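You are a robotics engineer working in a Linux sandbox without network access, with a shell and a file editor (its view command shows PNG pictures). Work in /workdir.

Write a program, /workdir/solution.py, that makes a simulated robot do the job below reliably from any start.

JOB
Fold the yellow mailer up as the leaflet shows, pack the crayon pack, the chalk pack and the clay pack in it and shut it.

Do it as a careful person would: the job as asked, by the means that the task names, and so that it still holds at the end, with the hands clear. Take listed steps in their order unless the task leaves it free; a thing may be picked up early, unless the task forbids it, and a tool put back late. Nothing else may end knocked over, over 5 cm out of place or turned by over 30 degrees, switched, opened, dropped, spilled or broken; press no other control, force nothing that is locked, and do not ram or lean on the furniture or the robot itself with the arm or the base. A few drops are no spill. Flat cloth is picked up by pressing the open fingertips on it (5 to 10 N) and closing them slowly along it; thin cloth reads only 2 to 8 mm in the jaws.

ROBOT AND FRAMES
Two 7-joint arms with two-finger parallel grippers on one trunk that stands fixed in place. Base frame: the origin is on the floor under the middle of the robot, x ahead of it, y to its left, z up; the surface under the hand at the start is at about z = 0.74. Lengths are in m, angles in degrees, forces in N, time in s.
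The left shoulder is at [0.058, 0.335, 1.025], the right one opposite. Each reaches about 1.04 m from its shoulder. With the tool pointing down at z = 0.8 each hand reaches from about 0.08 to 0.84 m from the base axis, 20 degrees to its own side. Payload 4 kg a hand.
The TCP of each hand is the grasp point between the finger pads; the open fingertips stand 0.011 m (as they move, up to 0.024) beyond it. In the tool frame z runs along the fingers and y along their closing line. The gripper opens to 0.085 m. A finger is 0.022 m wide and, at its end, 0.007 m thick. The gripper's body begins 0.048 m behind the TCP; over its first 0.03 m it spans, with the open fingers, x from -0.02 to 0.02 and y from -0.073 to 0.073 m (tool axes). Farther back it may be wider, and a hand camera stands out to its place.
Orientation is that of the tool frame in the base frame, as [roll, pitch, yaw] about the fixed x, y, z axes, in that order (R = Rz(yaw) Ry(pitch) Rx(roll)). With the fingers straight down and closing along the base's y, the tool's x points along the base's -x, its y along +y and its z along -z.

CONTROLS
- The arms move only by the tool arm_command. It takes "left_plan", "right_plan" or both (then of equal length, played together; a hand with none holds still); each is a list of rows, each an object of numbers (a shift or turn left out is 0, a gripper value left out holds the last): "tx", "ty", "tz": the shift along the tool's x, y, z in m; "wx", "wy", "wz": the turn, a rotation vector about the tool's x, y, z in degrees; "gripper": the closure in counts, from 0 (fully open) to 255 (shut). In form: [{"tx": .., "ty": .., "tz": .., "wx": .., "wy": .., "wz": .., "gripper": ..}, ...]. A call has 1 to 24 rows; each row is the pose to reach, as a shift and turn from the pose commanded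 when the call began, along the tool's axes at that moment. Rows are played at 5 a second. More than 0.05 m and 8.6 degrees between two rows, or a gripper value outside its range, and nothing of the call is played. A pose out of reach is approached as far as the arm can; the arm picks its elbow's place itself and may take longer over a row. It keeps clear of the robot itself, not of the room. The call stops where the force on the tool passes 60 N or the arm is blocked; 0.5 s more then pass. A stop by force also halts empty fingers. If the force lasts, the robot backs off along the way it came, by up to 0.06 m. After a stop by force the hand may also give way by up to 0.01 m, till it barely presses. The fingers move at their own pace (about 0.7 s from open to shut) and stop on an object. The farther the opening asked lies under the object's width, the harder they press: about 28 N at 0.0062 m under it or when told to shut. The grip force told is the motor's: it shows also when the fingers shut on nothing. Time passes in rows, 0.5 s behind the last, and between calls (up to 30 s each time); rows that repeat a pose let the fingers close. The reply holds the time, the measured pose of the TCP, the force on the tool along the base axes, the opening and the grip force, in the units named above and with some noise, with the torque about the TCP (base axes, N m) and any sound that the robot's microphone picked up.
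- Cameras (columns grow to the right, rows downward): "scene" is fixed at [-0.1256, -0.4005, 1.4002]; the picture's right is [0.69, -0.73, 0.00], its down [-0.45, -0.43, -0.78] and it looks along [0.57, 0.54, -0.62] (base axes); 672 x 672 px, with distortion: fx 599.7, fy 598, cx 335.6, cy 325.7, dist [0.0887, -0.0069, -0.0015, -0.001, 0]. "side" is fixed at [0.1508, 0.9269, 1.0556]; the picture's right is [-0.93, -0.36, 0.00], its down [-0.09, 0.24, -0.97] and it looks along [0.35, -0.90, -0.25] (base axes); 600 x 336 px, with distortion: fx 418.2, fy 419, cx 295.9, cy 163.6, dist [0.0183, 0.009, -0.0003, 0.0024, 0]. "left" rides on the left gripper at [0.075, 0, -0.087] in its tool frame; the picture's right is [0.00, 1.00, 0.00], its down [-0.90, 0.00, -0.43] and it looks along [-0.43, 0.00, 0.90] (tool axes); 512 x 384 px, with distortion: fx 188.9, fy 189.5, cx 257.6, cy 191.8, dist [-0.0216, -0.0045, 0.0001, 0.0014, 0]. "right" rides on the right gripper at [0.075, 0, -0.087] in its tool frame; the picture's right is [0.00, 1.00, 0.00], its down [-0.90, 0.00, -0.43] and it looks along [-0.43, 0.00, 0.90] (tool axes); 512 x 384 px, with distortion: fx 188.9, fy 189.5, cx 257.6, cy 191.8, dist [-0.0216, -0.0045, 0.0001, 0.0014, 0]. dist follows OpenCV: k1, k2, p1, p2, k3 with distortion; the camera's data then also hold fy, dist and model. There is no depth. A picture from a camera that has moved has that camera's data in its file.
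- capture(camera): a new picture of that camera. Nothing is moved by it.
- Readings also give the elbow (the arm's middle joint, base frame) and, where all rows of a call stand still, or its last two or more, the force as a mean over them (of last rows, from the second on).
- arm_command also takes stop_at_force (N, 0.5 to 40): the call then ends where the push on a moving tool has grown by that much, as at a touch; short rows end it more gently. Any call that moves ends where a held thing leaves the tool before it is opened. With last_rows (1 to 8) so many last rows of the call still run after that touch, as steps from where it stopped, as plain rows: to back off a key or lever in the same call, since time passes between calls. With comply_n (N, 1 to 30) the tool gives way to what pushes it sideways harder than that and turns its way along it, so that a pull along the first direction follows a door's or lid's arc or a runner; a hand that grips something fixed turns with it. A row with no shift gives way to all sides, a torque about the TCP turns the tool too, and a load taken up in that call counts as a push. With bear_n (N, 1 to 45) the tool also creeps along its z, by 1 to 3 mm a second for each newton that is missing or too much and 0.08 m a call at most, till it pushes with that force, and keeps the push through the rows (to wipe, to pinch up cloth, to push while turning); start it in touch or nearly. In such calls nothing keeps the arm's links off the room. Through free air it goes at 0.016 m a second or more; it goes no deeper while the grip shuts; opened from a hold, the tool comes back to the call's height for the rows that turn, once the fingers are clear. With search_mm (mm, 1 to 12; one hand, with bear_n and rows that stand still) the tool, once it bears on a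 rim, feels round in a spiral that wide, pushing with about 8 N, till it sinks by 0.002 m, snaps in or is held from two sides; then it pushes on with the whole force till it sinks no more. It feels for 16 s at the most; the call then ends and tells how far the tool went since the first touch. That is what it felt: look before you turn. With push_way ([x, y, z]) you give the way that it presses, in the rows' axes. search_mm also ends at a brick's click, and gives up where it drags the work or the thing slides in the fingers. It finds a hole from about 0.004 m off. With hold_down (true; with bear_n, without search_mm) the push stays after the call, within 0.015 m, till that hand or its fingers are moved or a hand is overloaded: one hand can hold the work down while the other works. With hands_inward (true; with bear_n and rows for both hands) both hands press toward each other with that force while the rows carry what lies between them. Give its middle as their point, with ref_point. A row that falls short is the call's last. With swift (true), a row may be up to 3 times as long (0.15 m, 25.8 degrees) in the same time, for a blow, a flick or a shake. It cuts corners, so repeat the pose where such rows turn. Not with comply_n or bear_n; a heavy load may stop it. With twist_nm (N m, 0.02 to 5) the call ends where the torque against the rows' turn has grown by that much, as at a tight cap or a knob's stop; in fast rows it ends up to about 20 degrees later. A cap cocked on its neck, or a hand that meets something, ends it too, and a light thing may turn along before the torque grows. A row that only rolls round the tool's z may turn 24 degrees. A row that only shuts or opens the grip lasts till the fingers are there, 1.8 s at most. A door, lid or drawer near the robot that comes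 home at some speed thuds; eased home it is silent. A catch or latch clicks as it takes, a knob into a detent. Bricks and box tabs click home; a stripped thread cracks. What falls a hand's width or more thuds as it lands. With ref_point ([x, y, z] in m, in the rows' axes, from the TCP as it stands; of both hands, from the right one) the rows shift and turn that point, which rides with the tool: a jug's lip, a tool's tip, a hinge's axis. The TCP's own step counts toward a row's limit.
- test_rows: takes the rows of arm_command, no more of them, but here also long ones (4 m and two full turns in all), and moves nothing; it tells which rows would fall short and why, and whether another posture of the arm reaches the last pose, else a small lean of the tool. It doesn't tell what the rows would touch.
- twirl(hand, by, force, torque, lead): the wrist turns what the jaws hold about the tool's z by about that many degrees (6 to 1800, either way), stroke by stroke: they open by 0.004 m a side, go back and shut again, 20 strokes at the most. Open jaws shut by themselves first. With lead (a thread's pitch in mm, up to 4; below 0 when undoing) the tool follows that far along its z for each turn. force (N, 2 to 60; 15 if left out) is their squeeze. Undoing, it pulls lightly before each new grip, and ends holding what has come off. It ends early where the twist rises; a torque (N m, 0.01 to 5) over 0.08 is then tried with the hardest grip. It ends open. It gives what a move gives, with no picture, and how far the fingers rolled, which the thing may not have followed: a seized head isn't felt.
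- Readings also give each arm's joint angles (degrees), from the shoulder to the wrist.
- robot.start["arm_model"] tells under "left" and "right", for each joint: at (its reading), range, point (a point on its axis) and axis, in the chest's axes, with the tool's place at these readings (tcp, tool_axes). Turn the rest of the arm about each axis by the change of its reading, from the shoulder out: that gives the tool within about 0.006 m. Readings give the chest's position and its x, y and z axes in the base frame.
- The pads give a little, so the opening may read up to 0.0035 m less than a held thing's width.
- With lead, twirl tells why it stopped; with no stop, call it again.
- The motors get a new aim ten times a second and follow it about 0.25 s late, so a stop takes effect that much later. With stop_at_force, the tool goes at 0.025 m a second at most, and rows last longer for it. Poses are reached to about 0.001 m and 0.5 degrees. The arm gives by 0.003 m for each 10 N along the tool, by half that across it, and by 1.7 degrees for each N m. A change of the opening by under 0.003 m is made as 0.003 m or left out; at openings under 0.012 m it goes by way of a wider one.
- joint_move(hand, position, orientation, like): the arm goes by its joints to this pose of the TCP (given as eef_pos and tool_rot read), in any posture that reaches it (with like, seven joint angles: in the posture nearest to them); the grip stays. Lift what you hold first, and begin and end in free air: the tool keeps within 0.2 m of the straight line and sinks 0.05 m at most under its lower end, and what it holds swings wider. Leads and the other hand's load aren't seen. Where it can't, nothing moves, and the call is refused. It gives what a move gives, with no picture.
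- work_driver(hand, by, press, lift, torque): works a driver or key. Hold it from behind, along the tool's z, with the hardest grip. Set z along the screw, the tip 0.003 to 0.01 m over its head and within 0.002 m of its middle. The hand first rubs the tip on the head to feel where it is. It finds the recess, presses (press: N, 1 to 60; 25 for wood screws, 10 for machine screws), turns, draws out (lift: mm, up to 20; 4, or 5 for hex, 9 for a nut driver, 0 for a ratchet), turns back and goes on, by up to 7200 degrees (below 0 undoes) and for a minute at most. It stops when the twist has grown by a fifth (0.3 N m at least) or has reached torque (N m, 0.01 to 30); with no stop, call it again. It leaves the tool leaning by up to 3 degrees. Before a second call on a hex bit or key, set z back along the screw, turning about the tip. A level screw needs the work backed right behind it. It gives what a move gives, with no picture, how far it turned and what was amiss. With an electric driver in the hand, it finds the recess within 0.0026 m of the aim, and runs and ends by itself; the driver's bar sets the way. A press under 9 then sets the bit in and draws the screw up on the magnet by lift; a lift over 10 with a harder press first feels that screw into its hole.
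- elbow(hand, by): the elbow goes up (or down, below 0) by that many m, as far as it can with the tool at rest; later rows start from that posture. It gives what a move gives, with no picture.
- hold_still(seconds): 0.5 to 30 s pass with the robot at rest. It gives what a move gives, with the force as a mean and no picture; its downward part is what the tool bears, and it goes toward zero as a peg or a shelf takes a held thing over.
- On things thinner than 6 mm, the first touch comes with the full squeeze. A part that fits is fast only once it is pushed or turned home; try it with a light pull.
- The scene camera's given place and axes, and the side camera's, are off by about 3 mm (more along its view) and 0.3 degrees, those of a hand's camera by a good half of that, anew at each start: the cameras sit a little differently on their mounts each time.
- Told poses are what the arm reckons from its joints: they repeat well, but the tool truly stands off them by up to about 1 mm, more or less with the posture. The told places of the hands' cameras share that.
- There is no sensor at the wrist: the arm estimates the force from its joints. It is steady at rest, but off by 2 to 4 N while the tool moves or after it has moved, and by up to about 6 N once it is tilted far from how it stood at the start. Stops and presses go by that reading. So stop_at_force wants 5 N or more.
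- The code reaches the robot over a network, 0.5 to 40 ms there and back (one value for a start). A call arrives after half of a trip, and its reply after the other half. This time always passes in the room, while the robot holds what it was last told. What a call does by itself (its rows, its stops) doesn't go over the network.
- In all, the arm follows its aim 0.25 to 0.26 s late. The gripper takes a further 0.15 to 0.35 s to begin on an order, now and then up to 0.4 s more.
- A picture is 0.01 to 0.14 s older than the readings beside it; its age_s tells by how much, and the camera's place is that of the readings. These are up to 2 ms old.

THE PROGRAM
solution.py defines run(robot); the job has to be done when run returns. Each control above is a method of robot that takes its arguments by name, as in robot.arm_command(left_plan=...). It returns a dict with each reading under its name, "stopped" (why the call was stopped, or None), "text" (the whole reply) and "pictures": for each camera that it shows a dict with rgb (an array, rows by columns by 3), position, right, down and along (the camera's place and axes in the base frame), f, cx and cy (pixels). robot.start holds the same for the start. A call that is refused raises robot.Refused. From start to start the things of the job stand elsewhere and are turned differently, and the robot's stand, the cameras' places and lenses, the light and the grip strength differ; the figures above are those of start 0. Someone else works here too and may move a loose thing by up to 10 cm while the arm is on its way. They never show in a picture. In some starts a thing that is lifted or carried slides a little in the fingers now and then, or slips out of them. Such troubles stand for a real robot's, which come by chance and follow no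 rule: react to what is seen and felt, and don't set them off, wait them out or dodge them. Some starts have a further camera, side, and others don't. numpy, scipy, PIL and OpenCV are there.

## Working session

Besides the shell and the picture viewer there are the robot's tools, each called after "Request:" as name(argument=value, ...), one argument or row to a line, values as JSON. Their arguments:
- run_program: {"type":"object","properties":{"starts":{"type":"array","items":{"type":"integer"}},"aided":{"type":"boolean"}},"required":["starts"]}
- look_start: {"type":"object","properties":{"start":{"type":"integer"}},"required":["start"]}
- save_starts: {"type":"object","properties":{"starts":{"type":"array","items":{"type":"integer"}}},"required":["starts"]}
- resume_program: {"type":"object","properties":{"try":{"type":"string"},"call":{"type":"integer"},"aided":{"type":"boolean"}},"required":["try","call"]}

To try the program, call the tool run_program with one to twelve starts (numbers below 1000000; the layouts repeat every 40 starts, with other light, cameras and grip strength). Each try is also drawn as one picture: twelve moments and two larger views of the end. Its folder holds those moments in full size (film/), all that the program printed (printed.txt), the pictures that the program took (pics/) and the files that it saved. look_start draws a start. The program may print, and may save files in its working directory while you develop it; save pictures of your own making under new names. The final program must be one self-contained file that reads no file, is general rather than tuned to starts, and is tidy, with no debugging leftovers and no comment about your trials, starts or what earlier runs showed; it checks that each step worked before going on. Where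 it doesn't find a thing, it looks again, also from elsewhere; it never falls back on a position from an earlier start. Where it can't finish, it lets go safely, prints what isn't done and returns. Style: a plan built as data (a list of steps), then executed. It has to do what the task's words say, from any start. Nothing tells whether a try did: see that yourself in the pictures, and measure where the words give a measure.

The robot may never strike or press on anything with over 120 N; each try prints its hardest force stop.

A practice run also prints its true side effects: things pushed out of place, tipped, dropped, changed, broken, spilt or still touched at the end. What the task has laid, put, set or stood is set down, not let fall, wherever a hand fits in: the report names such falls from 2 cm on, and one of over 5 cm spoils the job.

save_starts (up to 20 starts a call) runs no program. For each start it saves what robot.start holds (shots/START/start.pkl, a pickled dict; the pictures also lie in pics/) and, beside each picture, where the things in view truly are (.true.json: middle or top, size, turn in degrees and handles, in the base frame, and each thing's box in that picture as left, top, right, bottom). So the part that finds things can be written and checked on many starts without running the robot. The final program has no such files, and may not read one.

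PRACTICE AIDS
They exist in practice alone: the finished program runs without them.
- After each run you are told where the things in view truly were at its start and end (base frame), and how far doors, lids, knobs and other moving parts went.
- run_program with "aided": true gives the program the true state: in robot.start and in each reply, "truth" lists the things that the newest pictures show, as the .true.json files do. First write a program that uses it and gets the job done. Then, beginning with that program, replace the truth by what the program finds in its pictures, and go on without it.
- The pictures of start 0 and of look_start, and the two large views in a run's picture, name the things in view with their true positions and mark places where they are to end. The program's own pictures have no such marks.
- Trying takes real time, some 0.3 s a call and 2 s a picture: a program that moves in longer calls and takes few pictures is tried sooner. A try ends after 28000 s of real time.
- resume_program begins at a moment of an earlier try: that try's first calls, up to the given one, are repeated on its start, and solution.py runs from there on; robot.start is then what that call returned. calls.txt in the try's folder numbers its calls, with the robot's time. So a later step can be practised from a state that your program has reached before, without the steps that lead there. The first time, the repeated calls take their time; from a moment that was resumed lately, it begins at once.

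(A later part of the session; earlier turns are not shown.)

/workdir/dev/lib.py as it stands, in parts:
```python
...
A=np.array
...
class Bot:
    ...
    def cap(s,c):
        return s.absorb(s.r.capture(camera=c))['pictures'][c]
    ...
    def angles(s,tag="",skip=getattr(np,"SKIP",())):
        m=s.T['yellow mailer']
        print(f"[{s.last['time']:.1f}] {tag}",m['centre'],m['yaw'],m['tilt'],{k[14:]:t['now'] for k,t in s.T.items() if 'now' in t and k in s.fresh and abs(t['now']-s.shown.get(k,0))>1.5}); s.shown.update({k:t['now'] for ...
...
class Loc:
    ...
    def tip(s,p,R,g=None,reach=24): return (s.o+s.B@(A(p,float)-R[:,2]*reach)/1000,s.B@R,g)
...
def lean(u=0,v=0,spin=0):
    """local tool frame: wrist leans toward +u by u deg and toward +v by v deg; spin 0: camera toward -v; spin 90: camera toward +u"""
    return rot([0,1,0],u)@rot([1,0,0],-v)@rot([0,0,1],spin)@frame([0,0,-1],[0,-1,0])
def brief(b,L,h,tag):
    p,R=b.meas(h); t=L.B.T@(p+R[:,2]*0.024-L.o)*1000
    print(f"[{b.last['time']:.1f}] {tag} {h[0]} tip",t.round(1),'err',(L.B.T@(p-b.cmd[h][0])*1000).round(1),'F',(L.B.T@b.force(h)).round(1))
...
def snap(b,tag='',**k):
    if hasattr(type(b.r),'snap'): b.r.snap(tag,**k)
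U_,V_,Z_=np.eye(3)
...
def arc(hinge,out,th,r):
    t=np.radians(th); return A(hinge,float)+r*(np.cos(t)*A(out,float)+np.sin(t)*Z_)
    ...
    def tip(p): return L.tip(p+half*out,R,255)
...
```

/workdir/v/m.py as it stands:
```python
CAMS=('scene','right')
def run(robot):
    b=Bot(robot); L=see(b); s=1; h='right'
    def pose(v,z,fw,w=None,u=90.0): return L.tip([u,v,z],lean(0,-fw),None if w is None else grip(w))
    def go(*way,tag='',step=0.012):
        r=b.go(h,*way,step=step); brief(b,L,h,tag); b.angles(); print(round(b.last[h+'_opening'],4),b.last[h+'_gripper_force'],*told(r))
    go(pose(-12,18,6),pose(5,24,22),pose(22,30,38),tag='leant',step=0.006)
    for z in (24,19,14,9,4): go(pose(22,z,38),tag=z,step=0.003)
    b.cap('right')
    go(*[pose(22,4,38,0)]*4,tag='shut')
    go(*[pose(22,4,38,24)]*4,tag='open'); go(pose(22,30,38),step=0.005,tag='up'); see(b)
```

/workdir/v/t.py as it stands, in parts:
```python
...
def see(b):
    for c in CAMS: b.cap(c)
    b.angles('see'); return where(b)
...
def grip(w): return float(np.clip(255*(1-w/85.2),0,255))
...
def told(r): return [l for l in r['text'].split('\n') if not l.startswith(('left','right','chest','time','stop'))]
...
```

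View /workdir/runs/037_start34/film.png

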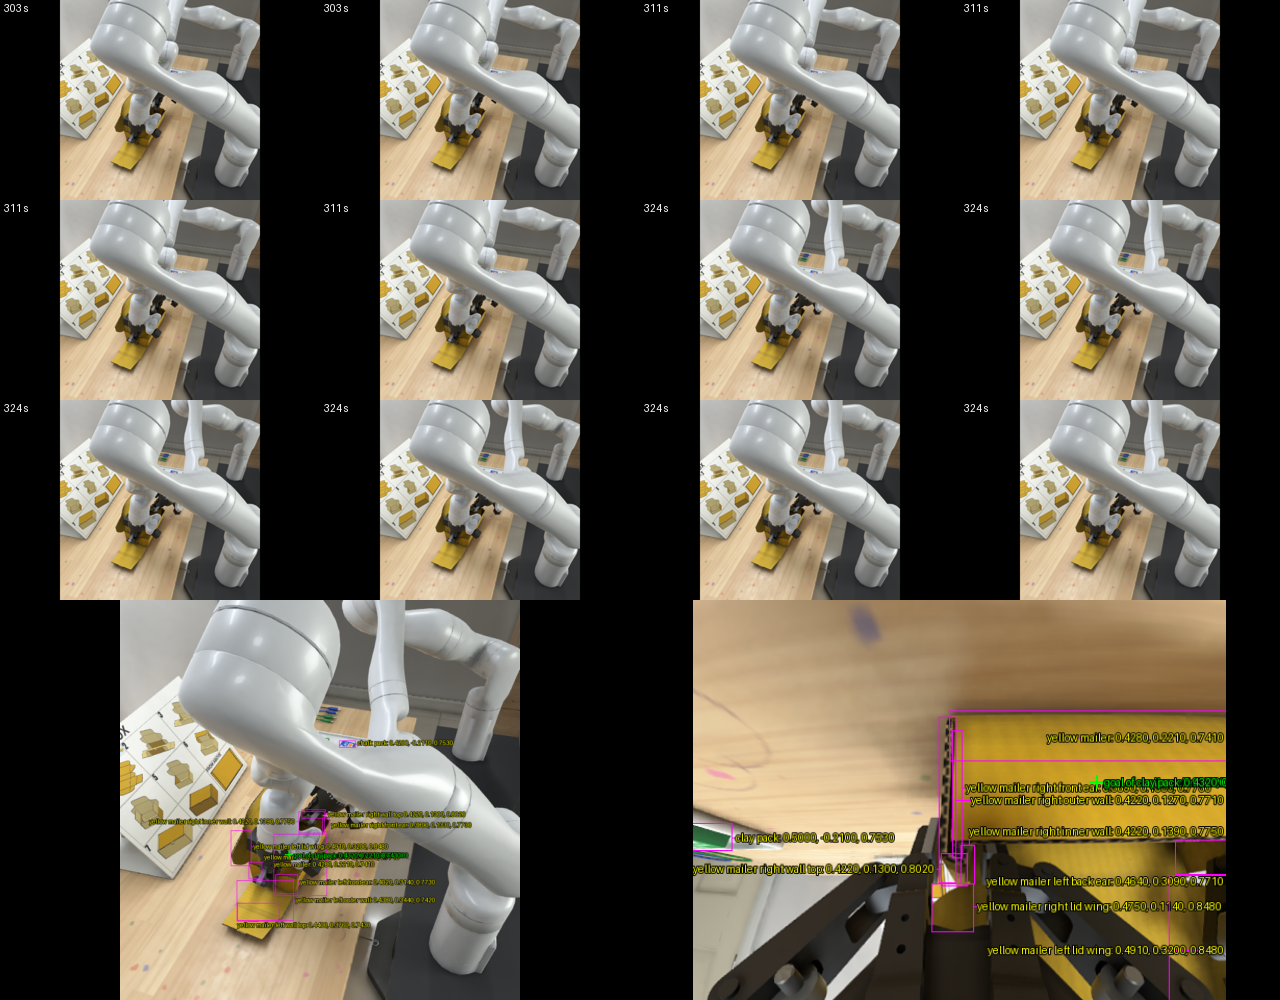

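```bash
cd /workdir; ls runs/037_start34/* | head -40; cat runs/037_start34/printed.txt | tail -5; cat tools/p.sh tools/mk.sh
```

```text
runs/037_start34/calls.txt
runs/037_start34/film.png
runs/037_start34/printed.txt
runs/037_start34/solution.py

runs/037_start34/film:
00_303s.png
01_303s.png
02_311s.png
03_311s.png
04_311s.png
05_311s.png
06_324s.png
07_324s.png
08_324s.png
09_324s.png
10_324s.png
11_324s.png

runs/037_start34/pics:
277_scene.json
277_scene.png
278_right.json
278_right.png
285_right.json
285_right.png
289_scene.json
289_scene.png
290_right.json
290_right.png
0.0241 0.3
[324.0] up r tip [90.1 21.9 30. ] err [ 0.2 -0.1 -0. ] F [-1.4 -1.1  1.2]
[324.0]  [0.428, 0.221, 0.741] -94.0 0 {'right inner wall': 100.6}
0.0245 1.1
[324.0] see [0.428, 0.221, 0.741] -94.0 0 {}
#!/bin/bash
# tools/p.sh [pattern-to-drop] [tail]: compact view of the last run's print
cd /workdir; d=$(ls -td runs/*/ | head -1); sed -e "s/'//g" -e 's/left /l./g;s/right /r./g;s/ wall//g;s/ flap//g;s/lid wing/wing/g;s/, 0.74[0-9]*\]/]/' $d/printed.txt | grep -v "${1:-^   th\| tip }" | cut -c1-190 | tail -${2:-60}
cd /workdir; cat dev/lib.py dev/s.py v/m.py > solution.py; python3 -m py_compile solution.py
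```

```bash
cd /workdir; cat runs/035_start34/printed.txt | cut -c1-200; sed -n '/^def run/,$p' runs/035_start34/solution.py; cat runs/036_start34/printed.txt | cut -c1-200;  sed -n '/^def run/,$p' runs/036_start34/solution.py
```

```text
[286.1] see [0.427, 0.221, 0.741] -95.0 0 {'left back ear': 90.8, 'left front ear': 89.9, 'right inner wall': 23.7, 'right wall top': 41.8, 'left inner wall': 18.2, 'back wall': 84.2, 'front wall': 80
[289.6] 30 r tip [126.6 -11.7  46.1] err [-0.1  0.2 -0.3] F [-2.4 -0.6  1. ]
[289.6]  [0.427, 0.221, 0.741] -95.0 0 {'right inner wall': 28.7, 'right wall top': 57.3, 'right outer wall': 52.9, 'right front ear': 89.1, 'right back ear': 88.8}
0.0483
[290.9] 70 r tip [ 91.8 -12.3  58.9] err [-0.3 -0.4 -0.2] F [-2.5 -0.5  0.9]
[290.9]  [0.427, 0.221, 0.741] -95.0 0 {'right wall top': 55.5, 'right outer wall': 76.3}
0.0451
[291.8] 88 r tip [ 78.3 -12.4  52. ] err [ 0.  -0.4 -0.2] F [ 0.2 -0.3  0.9]
[291.8]  [0.427, 0.221, 0.741] -95.0 0 {'right inner wall': 32.8, 'right wall top': 63.4, 'right outer wall': 86.9}
0.0403
[293.3] 32 r tip [ 79.  -12.4  44.5] err [-0.6 -0.4  0. ] F [0.3 0.3 2. ]
[293.3]  [0.427, 0.221, 0.741] -95.0 0 {'right inner wall': 42.8, 'right wall top': 76.2, 'right outer wall': 89.7, 'right front ear': 90.7}
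0.0329
[294.2] 24 r tip [ 83.  -12.   39.5] err [-0.   0.2  0.9] F [ 1.1 -0.2  4. ]
[294.2]  [0.427, 0.221, 0.741] -95.0 0 {'right inner wall': 64.7, 'right wall top': 79.8}
0.0245
[295.5] 17 r tip [ 86.8 -12.   35. ] err [0.5 0.2 0.8] F [ 1.2 -0.8  2.5]
[295.5]  [0.427, 0.221, 0.741] -95.0 0 {'right inner wall': 83.8}
0.0171
[296.6] 13 r tip [ 87.9 -11.8  33.8] err [-0.4  0.4  1.9] F [ 0.8 -1.5  7.3]
[296.6]  [0.427, 0.221, 0.741] -95.0 0 {'right inner wall': 89.6}
0.015
[297.7] 10 r tip [ 88.  -11.7  33.8] err [-1.6  0.4  4.9] F [ 1.8 -2.4 12.1]
[297.7]  [0.427, 0.221, 0.741] -95.0 0 {'right inner wall': 93.8, 'right wall top': 76.4}
0.0143
[299.1] shut r tip [ 89.7 -11.9  33.6] err [-0.6  0.3  7.7] F [ 3.9 -2.2 16. ]
[299.1]  [0.427, 0.221, 0.741] -95.0 0 {'right inner wall': 111.3, 'right wall top': 68.8}
0.0091
[300.2] 16 r tip [ 89.6 -11.9  33.6] err [-0.7  0.3 15.7] F [ 7.8 -3.3 29.9]
[300.2]  [0.427, 0.221, 0.741] -95.0 0 {}
0.0091
[301.3] 8 r tip [ 89.5 -11.9  33.4] err [-0.8  0.1 23.5] F [12.2 -5.6 43.4]
[301.3]  [0.427, 0.221, 0.741] -95.0 0 {}
0.0091
[302.7]  r tip [ 89.5 -11.8  33.3] err [-0.8  0.1  9.4] F [ 5.  -2.7 20.3]
[302.7]  [0.427, 0.221, 0.741] -95.0 0 {}
0.0091
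[305.1] open r tip [ 89.8 -12.   34. ] err [-0.4 -0.  10.1] F [ 0.1 -0.9  1.8]
[305.1]  [0.427, 0.221, 0.741] -95.0 0 {'right inner wall': 92.6, 'right wall top': 65.5, 'right front ear': 89.0}
0.0301
[305.1] see [0.427, 0.221, 0.741] -95.0 0 {}
def run(robot):
    b=Bot(robot); L=see(b); s=1; h='right'; v=-12
    if hasattr(type(robot),'snap'): park(b,L); floor_hold(b,L,1)
    V=dict(views=((-90,2),),span=240,at=(s*100,0,10),hide=('front wall',))
    def pose(th,r,lam,w,back=0,gap=1.4):
        R=lean(s*lam,-6); t=np.radians(lam); p=arc([s*93.4,v,1.4],s*U_,th,r)+arc([0,0,0],s*U_,th-90,gap)
        return L.tip(p+w/2*A([-s*np.cos(t),0,np.sin(t)])-back*R[:,2],R,grip(w),-33+np.sqrt(57.5**2-(w/2-5.7)**2))
    def go(*way,tag='',step=0.012):
        r=b.go(h,*way,step=step); brief(b,L,h,tag); b.angles(); snap(b,tag,**V); print(round(b.last[h+'_opening'],4),*told(r))
    b.go(h,pose(30,58,55,48,60)); go(pose(30,56,55,48),tag=30)
    go(pose(50,52,48,48),pose(70,48,40,46),tag=70)
    go(pose(88,42,30,40),tag=88)
    go(pose(90,38,20,32),tag=32,step=0.008)
    go(pose(90,35,10,24),tag=24,step=0.008)
    go(pose(90,32,3,17),tag=17,step=0.008)
    go(*[pose(90,30,0,13)]*3,tag=13)
    go(*[pose(90,27,0,10)]*3,tag=10)
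    p=pose(90,24,0,9); go(*[(p[0],p[1],255)]*4,tag='shut')
    for r in (16,8): p=pose(90,r,0,9); go((p[0],p[1],255),tag=r,step=0.003)
    p=pose(90,22,0,9); go((p[0],p[1],255),step=0.004); go(*[(p[0],p[1],grip(30))]*3,tag='open'); see(b)
[305.1] see [0.427, 0.221, 0.741] -95.0 0 {'right wall top': 65.5, 'right inner wall': 92.6, 'left back ear': 90.6, 'right outer wall': 88.5, 'right front ear': 89.0, 'left front ear': 89.6, 'left inn
[307.1] deep r tip [ 79.9 -12.7   4.4] err [ -0.2  -0.6 -11.6] F [ 1.6 -1.7  1.5]
[307.1]  [0.427, 0.221, 0.741] -95.0 0 {'front wall': 79.9}
0.0343 0.4
[308.7] 20 r tip [ 84.5 -12.4   6.1] err [ -0.4  -0.3 -10.9] F [ 0.  -1.4  2.1]
[308.7]  [0.427, 0.221, 0.741] -95.0 0 {'right inner wall': 103.5}
0.0203 0.2
[309.9] 14 r tip [ 88.2 -12.    6.9] err [  0.3   0.1 -11.1] F [ 1.3 -0.2  0.5]
[309.9]  [0.427, 0.221, 0.741] -95.0 0 {'right wall top': 68.2, 'right inner wall': 108.4}
0.0129 0.7
[311.4] 9.8 r tip [ 89.9 -12.4   8.7] err [ -0.2  -0.2 -11.3] F [ 1.4 -1.8  1.6]
[311.4]  [0.427, 0.221, 0.742] -95.0 0 {'right inner wall': 111.2}
0.0095 0.4
[312.5] down r tip [ 89.8 -12.2   4.2] err [-0.3 -0.  -9.8] F [ 0.5 -1.3  1.7]
[312.5]  [0.427, 0.221, 0.741] -95.0 0 {}
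0.0095 0.4
[313.7] down r tip [ 89.5 -12.2   3.7] err [-0.5 -0.  -4.3] F [ 3.6 -2.6 11.4]
[313.7]  [0.427, 0.221, 0.741] -95.0 0 {}
0.0101 0.5
[315.1] up r tip [ 89.7 -11.5   6.4] err [ -0.5   0.7 -11.6] F [ 0.3 -1.8  1.1]
[315.1]  [0.427, 0.221, 0.742] -95.0 0 {}
0.0095 1.3
[316.8] shut r tip [ 89.7 -11.6   6.6] err [ -0.4   0.6 -11.4] F [ 0.3 -1.6  1.1]
[316.8]  [0.427, 0.221, 0.742] -95.0 0 {}
0.0091 43.1
[318.9] down r tip [ 89.7 -11.6   6.5] err [-0.4  0.6  4.5] F [ 9.3 -4.6 27.7]
[318.9]  [0.427, 0.221, 0.741] -95.0 0 {}
0.0091 42.9
[320.4] up r tip [ 89.7 -11.6   6.5] err [-0.4  0.6 -9.5] F [ 1.5 -2.1  3.5]
[320.4]  [0.427, 0.221, 0.741] -95.0 0 {}
0.0091 43.2
[322.0] open r tip [ 89.8 -12.4   4.7] err [ -0.3  -0.2 -11.3] F [ 0.2 -2.1  0.9]
[322.0]  [0.427, 0.221, 0.741] -95.0 0 {'right inner wall': 105.1}
0.0241 0.4
[322.0] see [0.427, 0.221, 0.741] -95.0 0 {}
def run(robot):
    b=Bot(robot); L=see(b); s=1; h='right'; v=-12; R=lean(0,-6)
    def pose(z,w,u=90.05): return L.tip([u,v,z],R,grip(w))
    def go(*way,tag='',step=0.012):
        r=b.go(h,*way,step=step); brief(b,L,h,tag); b.angles(); print(round(b.last[h+'_opening'],4),b.last[h+'_gripper_force'],*told(r))
    go(pose(34,34),pose(34,34),pose(16,34,80),tag='deep',step=0.005)
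    go(*[pose(17,20,84.8)]*3,tag=20)
    go(*[pose(18,14,87.8)]*3,tag=14)
    go(*[pose(20,9.8)]*5,tag=9.8)
    go(pose(14,9.8),tag='down',step=0.002)
    go(pose(8,9.8),tag='down',step=0.002)
    b.cap('right')
    go(pose(18,9.8),tag='up',step=0.003)
    go(*[pose(18,0)]*4,tag='shut')
    go(pose(2,0),tag='down',step=0.002)
    go(pose(16,0),tag='up',step=0.003)
    go(*[pose(16,24)]*3,tag='open'); see(b)
```

```bash
cd /workdir; tail -16 runs/037_start34/calls.txt | cut -c1-150; cat > v/m.py <<'E'
CAMS=('scene','right')
def run(robot):
    b=Bot(robot); L=see(b); s=1; h='right'
    def pose(v,z,fw,w=None,u=90.0): return L.tip([u,v,z],lean(0,-fw),None if w is None else grip(w))
    def go(*way,tag='',step=0.012):
        r=b.go(h,*way,step=step); brief(b,L,h,tag); b.angles(); print(round(b.last[h+'_opening'],4),b.last[h+'_gripper_force'],*told(r))
    print(list(b.last))
    go(pose(22,30,38),tag='leant',step=0.006)
    for z in (14,4,-2,-8,-14,-20): go(pose(22,z,38),tag=z,step=0.003)
    b.cap('right')
    go(pose(22,12,38),step=0.005,tag='ease')
    go(*[pose(22,14,38,24)]*4,tag='open'); go(pose(22,30,38),step=0.005,tag='up'); see(b)
E
tools/mk.sh
```

```text
228 309.9 s arm_command
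229 311.4 s arm_command
230 311.4 s capture
231 311.5 s capture
232 313.2 s arm_command
233 314.2 s arm_command
234 315.1 s arm_command
235 316.0 s arm_command
236 317.0 s arm_command
237 317.9 s arm_command
238 317.9 s capture
239 319.7 s arm_command
240 322.3 s arm_command
241 324.0 s arm_command
242 324.0 s capture
243 324.1 s capture
```

Request:
resume_program(
  try="037_start34",
  call=232,
  aided=true,
)

```text
start 34: the program ran to its end; ended at 326 s after 15 calls; force stops 0; side effects: kit box left front ear is still touched; kit box left back ear is still touched; picture: runs/038_start34/film.png
truly, at the start (base frame, m): yellow mailer middle [0.352, 0.158, 0.741], turned -92.0 degrees; crayon pack middle [0.34, -0.212, 0.753], turned -85.0 degrees; yellow mailer inside top [0.356, 0.158, 0.743], turned -92.0 degrees; chalk pack middle [0.42, -0.211, 0.753], turned -94.0 degrees; clay pack middle [0.5, -0.21, 0.753], turned -86.0 degrees; yellow mailer lid middle [0.507, 0.152, 0.741], turned to -0.0 degrees (shut 90.0, open 0.0); yellow mailer tuck flap middle [0.58, 0.149, 0.741], turned to -0.0 degrees (shut 90.0, open 0.0); yellow mailer left lid wing middle [0.511, 0.255, 0.741], turned to 0.0 degrees (shut 90.0, open 0.0); yellow mailer back wall middle [0.43, 0.155, 0.741], turned to -0.0 degrees (shut 90.0, open 0.0); yellow mailer right lid wing middle [0.503, 0.049, 0.741], turned to 0.0 degrees (shut 90.0, open 0.0); yellow mailer left back ear middle [0.433, 0.266, 0.741], turned to 0.0 degrees (shut 90.0, open 0.0); art goods tray middle [0.42, -0.211, 0.747], turned -89.0 degrees; mailer leaflet middle [0.758, 0.158, 0.873], turned -86.0 degrees; yellow mailer right back ear middle [0.425, 0.044, 0.741], turned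 to 0.0 degrees (shut 90.0, open 0.0); green plug middle [0.527, -0.377, 0.746], turned -90.0 degrees; yellow mailer left outer wall middle [0.356, 0.281, 0.741], turned to -0.0 degrees (shut 90.0, open 0.0)
truly, at the end (base frame, m): yellow mailer middle [0.428, 0.221, 0.741], turned -94.0 degrees; crayon pack middle [0.34, -0.212, 0.753], turned -85.0 degrees; yellow mailer inside top [0.432, 0.221, 0.743], turned -94.0 degrees; chalk pack middle [0.42, -0.211, 0.753], turned -94.0 degrees; clay pack middle [0.5, -0.21, 0.753], turned -86.0 degrees; yellow mailer right wall top middle [0.422, 0.131, 0.801], turned to 76.0 degrees (shut 90.0, open 0.0); yellow mailer right inner wall middle [0.422, 0.135, 0.773], turned to 103.1 degrees (shut 90.0, open 0.0); yellow mailer right outer wall middle [0.422, 0.128, 0.771], turned to 89.7 degrees (shut 90.0, open 0.0); yellow mailer left back ear middle [0.464, 0.309, 0.77], turned to 89.9 degrees (shut 90.0, open 0.0); yellow mailer right back ear middle [0.451, 0.129, 0.77], turned to 89.4 degrees (shut 90.0, open 0.0); yellow mailer left front ear middle [0.403, 0.314, 0.772], turned to 88.5 degrees (shut 90.0, open 0.0); yellow mailer right front ear middle [0.39, 0.133, 0.772], turned to 89.4 degrees (shut 90.0, open 0.0); yellow mailer left outer wall middle [0.438, 0.344, 0.742], turned to 0.8 degrees (shut 90.0, open 0.0); yellow mailer left wall top middle [0.44, 0.376, 0.742], turned to 0.7 degrees (shut 90.0, open 0.0); yellow mailer right lid wing middle [0.473, 0.114, 0.848], turned to 1.4 degrees (shut 90.0, open 0.0); yellow mailer left lid wing middle [0.489, 0.32, 0.848], turned to 0.1 degrees (shut 90.0, open 0.0)
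truly, parts that move: yellow mailer lid turns from 90 (shut) to 0 (open) degrees: -0 at the start, -0 to -0 on the way, -0 at the end; yellow mailer tuck flap turns from 90 (shut) to 0 (open) degrees: -0 at the start, -0 to -0 on the way, -0 at the end; yellow mailer left lid wing turns from 90 (shut) to 0 (open) degrees: 0 at the start, 0 to 0.1 on the way, 0.1 at the end; yellow mailer back wall turns from 90 (shut) to 0 (open) degrees: -0 at the start, -0 to -0 on the way, -0 at the end; yellow mailer right lid wing turns from 90 (shut) to 0 (open) degrees: 0 at the start, 0 to 1.4 on the way, 1.4 at the end; yellow mailer left back ear turns from 90 (shut) to 0 (open) degrees: 0 at the start, 0 to 90.5 on the way, 89.9 at the end; yellow mailer right back ear turns from 90 (shut) to 0 (open) degrees: 0 at the start, 0 to 89.9 on the way, 89.4 at the end; yellow mailer left outer wall turns from 90 (shut) to 0 (open) degrees: -0 at the start, -0 to 0.8 on the way, 0.8 at the end
[313.2] see [0.429, 0.221, 0.742] -94.0 0 {'right wall top': 67.4, 'right inner wall': 111.8, 'right outer wall': 90.0, 'left back ear': 89.8, 'right back ear': 89.5, 'left front ear': 88.4, 'right front ear': 89.5}
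['stopped', 'text', 'time', 'left_eef_pos', 'left_tool_rot', 'left_ft_force', 'left_ft_torque', 'left_opening', 'left_gripper_force', 'left_joint angles', 'left_elbow', 'right_eef_pos', 'right_tool_rot', 'right_ft_force', 'right_ft_torque', 'right_opening', 'right_gripper_force', 'right_joint angles', 'right_elbow', "right joints allow a turn about the tool's z of", 'chest position', 'chest axes', 'truth', 'pictures', 'arm_model', 'taken']
[314.1] leant r tip [90.2 21.7 29.8] err [ 0.1 -0.3 -0.2] F [-0.4 -1.8  1.8]
[314.1]  [0.429, 0.221, 0.741] -94.0 0 {}
0.0095 1.0
[315.8] 14 r tip [90.1 21.6 14.4] err [ 0.  -0.4  0.4] F [-2.  -0.6  4.4]
[315.8]  [0.429, 0.221, 0.741] -94.0 0 {}
0.0095 0.3
[317.1] 4 r tip [89.9 22.  13.4] err [-0.1 -0.   9.4] F [ 1.6 -2.9 19.1]
[317.1]  [0.429, 0.221, 0.741] -94.0 0 {'right wall top': 70.8, 'right inner wall': 108.6}
0.0101 1.7
[318.1] -2 r tip [89.6 21.9 12.8] err [-0.4 -0.  14.9] F [ 4.4 -4.6 29. ]
[318.1]  [0.429, 0.221, 0.741] -94.0 0 {'right wall top': 72.7, 'right inner wall': 106.3}
0.0105 2.9
[319.0] -8 r tip [89.  21.5 12.2] err [-1.  -0.4 20.3] F [ 7.3 -5.9 37.7]
[319.0]  [0.429, 0.221, 0.741] -94.0 0 {'right wall top': 75.4, 'right inner wall': 103.7}
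0.0105 4.4
[319.9] -14 r tip [88.7 21.5 11.8] err [-1.2 -0.4 25.9] F [11.3 -7.9 47.9]
[319.9]  [0.429, 0.221, 0.741] -94.0 0 {'right wall top': 77.2, 'right inner wall': 102.0}
0.0109 6.1
[320.9] -20 r tip [88.8 21.5 11.4] err [-1.1 -0.3 31.6] F [12.9 -9.3 56. ]
[320.9]  [0.429, 0.221, 0.741] -94.0 0 {'right wall top': 78.9, 'right inner wall': 100.3}
0.0112 7.3
[322.9] ease r tip [89.9 21.9 12.9] err [-0.2 -0.   1. ] F [-1.2 -0.2  7.2]
[322.9]  [0.429, 0.221, 0.741] -94.0 0 {'right wall top': 77.2, 'right inner wall': 102.7}
0.0095 1.5 heard: click
[324.2] open r tip [90.6 21.9 13.8] err [ 0.5 -0.1 -0.2] F [-0.6 -1.3  1.6]
[324.2]  [0.429, 0.221, 0.741] -94.0 0 {}
0.0234 0.0
[325.5] up r tip [90.4 22.5 29.6] err [ 0.4  0.5 -0.4] F [-0.6 -1.9  0.5]
[325.5]  [0.428, 0.221, 0.741] -94.0 0 {}
0.0234 0.1
[325.5] see [0.428, 0.221, 0.742] -94.0 0 {}
```

```bash
cd /workdir
sed -n '/^def run/,$p' runs/034_start34/solution.py; cut -c1-170 runs/034_start34/printed.txt | tail -22; tail -12 runs/034_start34/calls.txt
```

```text
def run(robot):
    b=Bot(robot); L=see(b)
    if hasattr(type(robot),'snap'): park(b,L)
    else: p,R=b.cmd['left']; b.go('left',(p+[0,0,0.025],R),step=0.008); b.sync('left'); b.go('left',L.low([-32,-25,100],lean(-7,-10)))
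    pinch(b,L,1,'left'); b.cap('left'); L=where(b); s=1; h='right'
    V=dict(views=((-90,2),),span=240,at=(s*100,0,10),hide=('front wall',)); v=-12
    def pose(u,z,lam=32): return L.tip([s*u,v,z],lean(s*lam,-6),255)
    def at(th,al,r,lam=32):
        R=lean(s*lam,-6); d=arc([0,0,0],s*U_,al+90,1)
        return L.tip(arc(arc([s*93.4,v,1.4],s*U_,th,66),s*U_,al,r)-d*(reach(R,d)+1.4),R,255)
    def go(*way,tag='',step=0.012):
        r=b.go(h,*way,step=step); brief(b,L,h,tag); b.angles(); snap(b,tag,**V); print(*told(r),end='')
    b.go(h,pose(240,60),pose(236,6))
    go(*[pose(*p) for p in ((222,6),(218,9),(214,14),(209,19),(200,21),(185,22))],at(2,81,17),tag='in')
    go(at(10,90,16),at(20,100,16),at(32,112,15),at(45,125,15),tag=45)
    go(at(60,140,16),at(75,155,17),at(88,168,18,26),tag=90)
    for p in ((76,68,20),(74,62,18),(73,56,18),(73,51,18),(73,46,18)): go(pose(*p),tag=p[1],step=0.004)
    b.go(h,pose(70,60,18),pose(72,85,25),pose(95,105),pose(140,120),step=0.015); b.angles('released'); see(b)
[269.4] 2 l tip [-89.4   2.2  18.8] err [ 0.7  0.3 14.9] F [-1.9 -7.3 35.4]
[269.4]  [0.427, 0.221, 0.741] -95.0 0 {}
[270.6] -7.1000000000000005 l tip [-89.8   4.1  13.2] err [ 0.4  2.5 18.4] F [-3.  -5.4 42.7]
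[270.6]  [0.427, 0.221, 0.741] -95.0 0 {'front wall': 79.8, 'back wall': 82.3}
[275.0] in r tip [173.2 -12.1  19.1] err [ 0.7 -0.   0.3] F [3.5 0.7 1.7]
[275.0]  [0.427, 0.221, 0.741] -95.0 0 {'right inner wall': 50.4, 'right wall top': 14.1, 'right outer wall': 6.1}
[277.0] 45 r tip [136.  -12.7  64.3] err [ 0.2 -0.6  1. ] F [2.2 0.1 2.4]
[277.0]  [0.427, 0.221, 0.741] -95.0 0 {'right inner wall': 40.6, 'right wall top': 9.8, 'right outer wall': 51.9}
[278.7] 90 r tip [ 80.1 -11.3  75.6] err [1.  0.8 0.4] F [ 1.7 -0.9  1. ]
[278.7]  [0.427, 0.221, 0.741] -95.0 0 {'right front ear': 100.8, 'right back ear': 108.5, 'right inner wall': 42.5, 'right wall top': 13.8, 'right outer wall': 92.0}
[279.8] 68 r tip [ 75.4 -11.5  70.7] err [-0.6  0.5  2.7] F [ 2.4 -0.4  6.5]
[279.8]  [0.427, 0.221, 0.741] -95.0 0 {'right inner wall': 45.8, 'right wall top': 32.0}
[280.8] 62 r tip [ 73.1 -11.6  65.5] err [-0.9  0.4  3.5] F [-0.4  2.7  5.5]
[280.8]  [0.427, 0.221, 0.741] -95.0 0 {'right front ear': 98.7, 'right back ear': 106.0, 'right inner wall': 42.6, 'right wall top': 55.2}
[281.7] 56 r tip [ 72.1 -11.8  60.6] err [-0.9  0.2  4.6] F [ 1.9  0.8 10.5]
[281.7]  [0.427, 0.221, 0.741] -95.0 0 {'right inner wall': 38.7, 'right wall top': 77.8}
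[282.6] 51 r tip [ 71.9 -11.8  60.4] err [-1.1  0.2  9.4] F [ 2.6  0.9 16.8]
[282.6]  [0.427, 0.221, 0.741] -95.0 0 {'right wall top': 79.5}
[283.6] 46 r tip [ 71.8 -11.9  60.2] err [-1.1  0.1 14.2] F [ 5.3 -0.  25.2]
[283.6]  [0.427, 0.221, 0.741] -95.0 0 {'right inner wall': 36.0}
[286.1] released [0.427, 0.221, 0.741] -95.0 0 {'back wall': 84.2, 'right inner wall': 23.7, 'right wall top': 41.8}
[286.1] see [0.427, 0.221, 0.741] -95.0 0 {}
198 272.5 s arm_command
199 275.0 s arm_command
200 277.0 s arm_command
201 278.7 s arm_command
202 279.8 s arm_command
203 280.8 s arm_command
204 281.7 s arm_command
205 282.6 s arm_command
206 283.6 s arm_command
207 286.1 s arm_command
208 286.1 s capture
209 286.2 s capture
```

```bash
cd /workdir; cat > v/m.py <<'E'
CAMS=('scene','right')
def run(robot):
    b=Bot(robot); L=see(b); s=1; h='right'; v=-12
    V=dict(views=((-90,2),),span=240,at=(s*100,0,10),hide=('front wall',))
    def go(*way,tag='',step=0.012):
        r=b.go(h,*way,step=step); brief(b,L,h,tag); b.angles(); snap(b,tag,**V); print(round(b.last[h+'_opening'],4),b.last[h+'_gripper_force'],*told(r))
    def on(o,t,i,lam,d=8,deep=3):
        e=s*U_; p=arc(arc(arc([s*93.4,v,1.4],e,o,59.1),e,o+t,6.7),e,o+t+i,d); p=arc(p,e,o+t+i-90,1.4-deep)
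        p=arc(p,e,180-lam,7)
        return L.tip(p,lean(s*lam,-6),255)
    p,R=b.cmd[h]; b.cmd[h]=(p-[0,0,0.0046],R)
    go(on(88,80,34,20),tag=88,step=0.005)
    go(on(75,88,24,24),tag=75,step=0.005)
    go(on(60,100,12,28),tag=60,step=0.005)
    go(on(48,112,2,32),tag=48,step=0.005)
    go(on(38,124,-8,35),tag=38,step=0.005)
    go(on(42,80,10,35,deep=0),on(42,60,20,35,deep=-8),L.tip([170,v,110],lean(s*35,-6)),tag='off',step=0.008)
    see(b)
E
tools/mk.sh
```

```text
(no output)
```

Request:
resume_program(
  try="034_start34",
  call=204,
  aided=true,
)

```text
start 34: the program ran to its end; ended at 291 s after 10 calls; force stops 0; side effects: kit box left front ear is still touched; kit box left back ear is still touched; picture: runs/039_start34/film.png
truly, at the start (base frame, m): yellow mailer middle [0.352, 0.158, 0.741], turned -92.0 degrees; crayon pack middle [0.34, -0.212, 0.753], turned -85.0 degrees; yellow mailer inside top [0.356, 0.158, 0.743], turned -92.0 degrees; chalk pack middle [0.42, -0.211, 0.753], turned -94.0 degrees; clay pack middle [0.5, -0.21, 0.753], turned -86.0 degrees; yellow mailer lid middle [0.507, 0.152, 0.741], turned to -0.0 degrees (shut 90.0, open 0.0); yellow mailer tuck flap middle [0.58, 0.149, 0.741], turned to -0.0 degrees (shut 90.0, open 0.0); yellow mailer left lid wing middle [0.511, 0.255, 0.741], turned to 0.0 degrees (shut 90.0, open 0.0); yellow mailer back wall middle [0.43, 0.155, 0.741], turned to -0.0 degrees (shut 90.0, open 0.0); yellow mailer right lid wing middle [0.503, 0.049, 0.741], turned to 0.0 degrees (shut 90.0, open 0.0); yellow mailer left back ear middle [0.433, 0.266, 0.741], turned to 0.0 degrees (shut 90.0, open 0.0); art goods tray middle [0.42, -0.211, 0.747], turned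 -89.0 degrees; mailer leaflet middle [0.758, 0.158, 0.873], turned -86.0 degrees; yellow mailer right back ear middle [0.425, 0.044, 0.741], turned to 0.0 degrees (shut 90.0, open 0.0); green plug middle [0.527, -0.377, 0.746], turned -90.0 degrees; yellow mailer left outer wall middle [0.356, 0.281, 0.741], turned to -0.0 degrees (shut 90.0, open 0.0)
truly, at the end (base frame, m): yellow mailer middle [0.427, 0.221, 0.741], turned -95.0 degrees; crayon pack middle [0.34, -0.212, 0.753], turned -85.0 degrees; yellow mailer inside top [0.431, 0.221, 0.743], turned -95.0 degrees; chalk pack middle [0.42, -0.211, 0.753], turned -94.0 degrees; clay pack middle [0.5, -0.21, 0.753], turned -86.0 degrees; yellow mailer left back ear middle [0.465, 0.308, 0.771], turned to 90.8 degrees (shut 90.0, open 0.0); yellow mailer left front ear middle [0.402, 0.314, 0.773], turned to 89.8 degrees (shut 90.0, open 0.0); yellow mailer left outer wall middle [0.438, 0.344, 0.742], turned to 0.1 degrees (shut 90.0, open 0.0); yellow mailer left wall top middle [0.441, 0.377, 0.742], turned to 0.7 degrees (shut 90.0, open 0.0); yellow mailer right inner wall middle [0.416, 0.096, 0.814], turned to 23.7 degrees (shut 90.0, open 0.0); yellow mailer left lid wing middle [0.495, 0.319, 0.847], turned to 0.1 degrees (shut 90.0, open 0.0); yellow mailer right wall top middle [0.415, 0.084, 0.784], turned to 48.5 degrees (shut 90.0, open 0.0); yellow mailer left inner wall middle [0.444, 0.407, 0.751], turned to 18.2 degrees (shut 90.0, open 0.0); yellow mailer back wall middle [0.479, 0.217, 0.771], turned to 84.3 degrees (shut 90.0, open 0.0); yellow mailer front wall middle [0.373, 0.226, 0.77], turned to 79.9 degrees (shut 90.0, open 0.0); yellow mailer right lid wing middle [0.476, 0.113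, 0.847], turned to 1.5 degrees (shut 90.0, open 0.0)
truly, parts that move: yellow mailer lid turns from 90 (shut) to 0 (open) degrees: -0 at the start, -0 to 0.5 on the way, 0.5 at the end; yellow mailer tuck flap turns from 90 (shut) to 0 (open) degrees: -0 at the start, -0 to 19.3 on the way, 19.3 at the end; yellow mailer left lid wing turns from 90 (shut) to 0 (open) degrees: 0 at the start, 0 to 0.1 on the way, 0.1 at the end; yellow mailer back wall turns from 90 (shut) to 0 (open) degrees: -0 at the start, -0 to 84.3 on the way, 84.3 at the end; yellow mailer right lid wing turns from 90 (shut) to 0 (open) degrees: 0 at the start, 0 to 1.5 on the way, 1.5 at the end; yellow mailer left back ear turns from 90 (shut) to 0 (open) degrees: 0 at the start, 0 to 91.2 on the way, 90.8 at the end; yellow mailer right back ear turns from 90 (shut) to 0 (open) degrees: 0 at the start, 0 to 109.7 on the way, 88.8 at the end; yellow mailer left outer wall turns from 90 (shut) to 0 (open) degrees: -0 at the start, -0 to 0.1 on the way, 0.1 at the end
[281.7] see [0.427, 0.221, 0.741] -95.0 0 {'right wall top': 77.8, 'left back ear': 91.1, 'left front ear': 90.2, 'right inner wall': 38.7, 'right front ear': 98.3, 'right outer wall': 91.6, 'right back ear': 104.6}
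[282.7] 88 r tip [ 75.5 -12.5  61.7] err [ 0.1 -0.6  1.9] F [-1.8 -0.2  3.5]
[282.7]  [0.427, 0.221, 0.741] -95.0 0 {'right inner wall': 36.4, 'right front ear': 89.3, 'right outer wall': 87.5, 'right back ear': 89.0}
0.0 31.1
[283.9] 75 r tip [ 86.8 -12.5  64.4] err [-1.3 -0.4  3.7] F [-2.4  0.7  7.1]
[283.9]  [0.427, 0.221, 0.741] -95.0 0 {'right wall top': 74.0, 'right inner wall': 34.7, 'right front ear': 86.0, 'right outer wall': 77.0}
0.0 31.4
[285.2] 60 r tip [101.8 -12.8  62.8] err [-0.5 -0.8  5. ] F [1.5 0.3 9.2]
[285.2]  [0.427, 0.221, 0.741] -95.0 0 {'right wall top': 77.2, 'right inner wall': 32.5, 'right front ear': 82.0, 'right outer wall': 62.4}
0.0 31.8
[286.4] 48 r tip [113.  -12.8  58. ] err [ 0.6 -0.8  5.6] F [ 2.1 -3.2 11.5]
[286.4]  [0.427, 0.221, 0.741] -95.0 0 {'right wall top': 86.7, 'right inner wall': 25.5, 'right front ear': 77.9, 'right outer wall': 50.4}
0.0 31.3
[287.6] 38 r tip [121.5 -13.   51.7] err [ 1.5 -0.9  5.8] F [ 5.9 -1.9 12. ]
[287.6]  [0.427, 0.221, 0.741] -95.0 0 {'right wall top': 96.4, 'right inner wall': 18.6, 'right front ear': 73.3, 'right outer wall': 40.1}
0.0 33.3
[290.5] off r tip [170.4 -13.1 109.7] err [ 0.4 -1.  -0.3] F [-0.6  0.1 -0.4]
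[290.5]  [0.427, 0.221, 0.741] -95.0 0 {'right wall top': 48.5, 'right inner wall': 23.7, 'left inner wall': 18.2, 'back wall': 84.3, 'front wall': 79.9}
0.0 31.3
[290.5] see [0.427, 0.221, 0.741] -95.0 0 {}
```

```bash
cd /workdir; tail -5 runs/039_start34/calls.txt; cat > v/m.py <<'E'
CAMS=('scene','right')
def run(robot):
    b=Bot(robot); L=see(b); s=1; h='right'; v=-12
    def pose(th,r,lam,w,back=0,gap=1.4,g=None):
        R=lean(s*lam,-6); t=np.radians(lam); p=arc([s*93.4,v,1.4],s*U_,th,r)+arc([0,0,0],s*U_,th-90,gap)
        return L.tip(p+w/2*A([-s*np.cos(t),0,np.sin(t)])-back*R[:,2],R,grip(w if g is None else g),-33+np.sqrt(57.5**2-(w/2-5.7)**2))
    def go(*way,tag='',step=0.012):
        r=b.go(h,*way,step=step); brief(b,L,h,tag); T=lambda k: b.T['yellow mailer '+k]['now']
        print('   ',[T(k) for k in ('right outer wall','right wall top','right inner wall')],round(T('right wall top')+T('right inner wall'),1),round(b.last[h+'_opening'],4),b.last[h+'_gripper_force'],*told(r))
    b.go(h,pose(30,58,55,52,60)); go(pose(30,56,55,52),tag=30)
    go(pose(50,52,48,50),pose(70,48,40,46),pose(88,42,30,40),tag=88)
    go(pose(90,38,20,32),pose(90,35,10,24),tag=24,step=0.008)
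    go(pose(90,28,3,21),tag=21,step=0.004)
    go(pose(90,18,0,21),tag=21,step=0.004)
    for w,g in ((18,18),(16,14.5),(15,11),(13,7),(10,3)): go(*[pose(90,18,0,w,g=g)]*7,tag=g)
    go(*[pose(90,18,0,9.5,g=0)]*5,tag='shut')
    go(*[pose(90,18,0,9.5,g=10)]*8,tag=10)
    go(pose(90,10,0,9.5,g=10),tag='down',step=0.002)
    go(*[pose(90,10,0,9.5,g=20)]*5,tag='open'); see(b)
E
tools/mk.sh
```

```text
210 286.4 s arm_command
211 287.6 s arm_command
212 290.5 s arm_command
213 290.6 s capture
214 290.6 s capture
```

Request:
resume_program(
  try="039_start34",
  call=212,
  aided=true,
)

```text
start 34: the program ran to its end; ended at 319 s after 20 calls; force stops 0; side effects: kit box left front ear is still touched; kit box left back ear is still touched; kit box right inner is still touched; picture: runs/040_start34/film.png
truly, at the start (base frame, m): yellow mailer middle [0.352, 0.158, 0.741], turned -92.0 degrees; crayon pack middle [0.34, -0.212, 0.753], turned -85.0 degrees; yellow mailer inside top [0.356, 0.158, 0.743], turned -92.0 degrees; chalk pack middle [0.42, -0.211, 0.753], turned -94.0 degrees; clay pack middle [0.5, -0.21, 0.753], turned -86.0 degrees; yellow mailer lid middle [0.507, 0.152, 0.741], turned to -0.0 degrees (shut 90.0, open 0.0); yellow mailer tuck flap middle [0.58, 0.149, 0.741], turned to -0.0 degrees (shut 90.0, open 0.0); yellow mailer left lid wing middle [0.511, 0.255, 0.741], turned to 0.0 degrees (shut 90.0, open 0.0); yellow mailer back wall middle [0.43, 0.155, 0.741], turned to -0.0 degrees (shut 90.0, open 0.0); yellow mailer right lid wing middle [0.503, 0.049, 0.741], turned to 0.0 degrees (shut 90.0, open 0.0); yellow mailer left back ear middle [0.433, 0.266, 0.741], turned to 0.0 degrees (shut 90.0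, open 0.0); art goods tray middle [0.42, -0.211, 0.747], turned -89.0 degrees; mailer leaflet middle [0.758, 0.158, 0.873], turned -86.0 degrees; yellow mailer right back ear middle [0.425, 0.044, 0.741], turned to 0.0 degrees (shut 90.0, open 0.0); green plug middle [0.527, -0.377, 0.746], turned -90.0 degrees; yellow mailer left outer wall middle [0.356, 0.281, 0.741], turned to -0.0 degrees (shut 90.0, open 0.0)
truly, at the end (base frame, m): yellow mailer middle [0.427, 0.221, 0.741], turned -95.0 degrees; crayon pack middle [0.34, -0.212, 0.753], turned -85.0 degrees; yellow mailer inside top [0.431, 0.221, 0.743], turned -95.0 degrees; chalk pack middle [0.42, -0.211, 0.753], turned -94.0 degrees; clay pack middle [0.5, -0.21, 0.753], turned -86.0 degrees; yellow mailer right inner wall middle [0.419, 0.138, 0.775], turned to 102.2 degrees (shut 90.0, open 0.0); yellow mailer right outer wall middle [0.418, 0.128, 0.771], turned to 89.3 degrees (shut 90.0, open 0.0); yellow mailer right front ear middle [0.386, 0.134, 0.773], turned to 89.2 degrees (shut 90.0, open 0.0); yellow mailer right wall top middle [0.418, 0.131, 0.802], turned to 69.3 degrees (shut 90.0, open 0.0); yellow mailer left back ear middle [0.465, 0.308, 0.771], turned to 90.3 degrees (shut 90.0, open 0.0); yellow mailer left front ear middle [0.402, 0.314, 0.773], turned to 89.3 degrees (shut 90.0, open 0.0); yellow mailer right back ear middle [0.449, 0.128, 0.771], turned to 89.3 degrees (shut 90.0, open 0.0); yellow mailer left outer wall middle [0.438, 0.344, 0.742], turned to 0.3 degrees (shut 90.0, open 0.0); yellow mailer left wall top middle [0.441, 0.376, 0.742], turned to 0.7 degrees (shut 90.0, open 0.0); yellow mailer left lid wing middle [0.495, 0.319, 0.847], turned to 0.1 degrees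 (shut 90.0, open 0.0); yellow mailer right lid wing middle [0.475, 0.113, 0.847], turned to 1.4 degrees (shut 90.0, open 0.0)
truly, parts that move: yellow mailer lid turns from 90 (shut) to 0 (open) degrees: -0 at the start, -0 to -0 on the way, -0 at the end; yellow mailer tuck flap turns from 90 (shut) to 0 (open) degrees: -0 at the start, -0 to -0 on the way, -0 at the end; yellow mailer left lid wing turns from 90 (shut) to 0 (open) degrees: 0 at the start, 0 to 0.1 on the way, 0.1 at the end; yellow mailer back wall turns from 90 (shut) to 0 (open) degrees: -0 at the start, -0 to 84.4 on the way, 84.4 at the end; yellow mailer right lid wing turns from 90 (shut) to 0 (open) degrees: 0 at the start, 0 to 1.5 on the way, 1.4 at the end; yellow mailer left back ear turns from 90 (shut) to 0 (open) degrees: 0 at the start, 0 to 91.1 on the way, 90.3 at the end; yellow mailer right back ear turns from 90 (shut) to 0 (open) degrees: 0 at the start, 0 to 104.6 on the way, 89.3 at the end; yellow mailer left outer wall turns from 90 (shut) to 0 (open) degrees: -0 at the start, -0 to 0.3 on the way, 0.3 at the end
[290.5] see [0.427, 0.221, 0.741] -95.0 0 {'left back ear': 90.8, 'left front ear': 89.8, 'right inner wall': 23.7, 'right wall top': 48.5, 'left inner wall': 18.2, 'back wall': 84.3, 'front wall': 79.9}
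[293.9] 30 r tip [125.8 -11.7  47.6] err [ 0.7 -0.1 -0. ] F [-2.9 -1.5  0.2]
    [45.1, 63.4, 27.6] 91.0 0.0522 0.0
[295.6] 88 r tip [ 79.2 -10.9  52.5] err [0.9 0.9 0.2] F [-0.3 -0.3  1.6]
    [86.0, 67.3, 28.7] 96.0 0.0403 0.3
[297.8] 24 r tip [ 83.4 -11.6  40. ] err [0.3 0.4 1.4] F [ 0.7 -2.3  2.6]
    [88.7, 80.2, 63.2] 143.4 0.0245 0.8
[298.9] 21 r tip [ 84.6 -11.2  32.4] err [0.4 0.8 2.1] F [ 3.7 -0.3  3.8]
    [88.7, 81.6, 76.8] 158.4 0.0206 2.5
STOP stopped in row 3 (right hand): the held thing left the tool; the commanded pose is now the measured one
[301.2] 21 r tip [ 84.2 -10.7  20.7] err [-0.1  1.3  1. ] F [ 5.  -0.5  2.7]
    [89.3, 79.7, 84.5] 164.2 0.0213 3.2
[303.1] 18 r tip [ 85.5 -11.3  20.2] err [-0.3  0.7  0.4] F [ 2.1 -0.6  0.2]
    [89.3, 79.6, 88.1] 167.7 0.0189 1.9
[305.1] 14.5 r tip [ 87.3 -11.1  20.1] err [0.5 0.9 0.3] F [ 3.  -1.4  1.1]
    [89.3, 73.7, 98.8] 172.5 0.0147 4.7
[307.2] 11 r tip [ 87.8 -11.   20.1] err [0.4 1.  0.3] F [ 4.6 -0.9  1.5]
    [89.8, 70.3, 106.2] 176.5 0.0119 4.1
[309.1] 7 r tip [ 88.8 -11.4  20.2] err [0.5 0.7 0.3] F [ 3.  -1.1  1.2]
    [90.1, 69.1, 111.0] 180.1 0.0091 7.9
[311.1] 3 r tip [ 89.  -11.6  20.2] err [-0.8  0.5  0.3] F [ 1.7 -1.4  2.2]
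    [90.0, 69.2, 110.9] 180.1 0.0091 23.5
[312.8] shut r tip [ 89.2 -11.5  20.3] err [-0.8  0.5  0.4] F [ 1.  -1.3  1.4]
    [90.0, 69.1, 111.0] 180.1 0.0091 42.7
[315.0] 10 r tip [ 90.2 -11.3  19.8] err [ 0.1  0.7 -0.1] F [ 3.5 -0.7  1.6]
    [90.0, 69.7, 110.4] 180.1 0.0091 14.1
[316.3] down r tip [ 90.  -11.4  19.7] err [-0.1  0.6  7.8] F [ 6.9 -2.4 14.7]
    [90.1, 69.8, 110.3] 180.1 0.0091 14.4
[318.9] open r tip [ 90.  -11.7  19.8] err [-0.   0.4  7.9] F [-0.6 -1.4  0.8]
    [89.3, 69.3, 102.2] 171.5 0.0203 0.2
[318.9] see [0.427, 0.221, 0.741] -95.0 0 {'right inner wall': 102.2, 'right wall top': 69.3, 'right outer wall': 89.3, 'right front ear': 89.2, 'right back ear': 89.3}
```

```bash
cd /workdir
cat tools/common.py | head -40; ls runs/040_start34/pics runs/038_start34/pics runs/029_start34/pics| head -40; grep -o '"goal[^}]*}' shots/34/pics/*left*.true.json | head -2
```

```text
import pickle, json, numpy as np, cv2
from PIL import Image
def load(s):
    d=pickle.load(open(f'/workdir/shots/{s}/start.pkl','rb'))
    T={}
    for c in ['scene','left','right','side']:
        try:
            for t in json.load(open(f'/workdir/shots/{s}/pics/000_{c}.true.json'))['things']: T[t['name']]=t
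        except Exception as e: pass
    return d,T
def project(cam,P):
    P=np.asarray(P,float)
    d=P-np.asarray(cam['position'])
    z=d@np.asarray(cam['along']); x=d@np.asarray(cam['right'])/z; y=d@np.asarray(cam['down'])/z
    k1,k2,p1,p2,k3=cam.get('dist',[0]*5)
    r2=x*x+y*y; k=1+k1*r2+k2*r2*r2+k3*r2**3
    xd=x*k+2*p1*x*y+p2*(r2+2*x*x); yd=y*k+p1*(r2+2*y*y)+2*p2*x*y
    return np.stack([cam['f']*xd+cam['cx'],cam.get('fy',cam['f'])*yd+cam['cy']],-1)
def rectify(cam,c,yaw,z,ur,vr,res):
    u=np.arange(ur[0],ur[1],res); v=np.arange(vr[1],vr[0],-res)
    U,V=np.meshgrid(u,v); a=np.radians(yaw)
    P=np.stack([c[0]+U*np.cos(a)-V*np.sin(a),c[1]+U*np.sin(a)+V*np.cos(a),U*0+z],-1)
    q=project(cam,P).astype(np.float32)
    return cv2.remap(cam['rgb'],q[...,0],q[...,1],cv2.INTER_CUBIC)
runs/029_start34/pics:
212_right.json
212_right.png
213_scene.json
213_scene.png
214_right.json
214_right.png
224_scene.json
224_scene.png
225_right.json
225_right.png
232_scene.json
232_scene.png
233_right.json
233_right.png
241_scene.json
241_scene.png
242_right.json
242_right.png
244_scene.json
244_scene.png
245_right.json
245_right.png

runs/038_start34/pics:
281_scene.json
281_scene.png
282_right.json
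282_right.png
290_right.json
290_right.png
294_scene.json
294_scene.png
295_right.json
295_right.png

runs/040_start34/pics:
257_scene.json
257_scene.png
258_right.json
```

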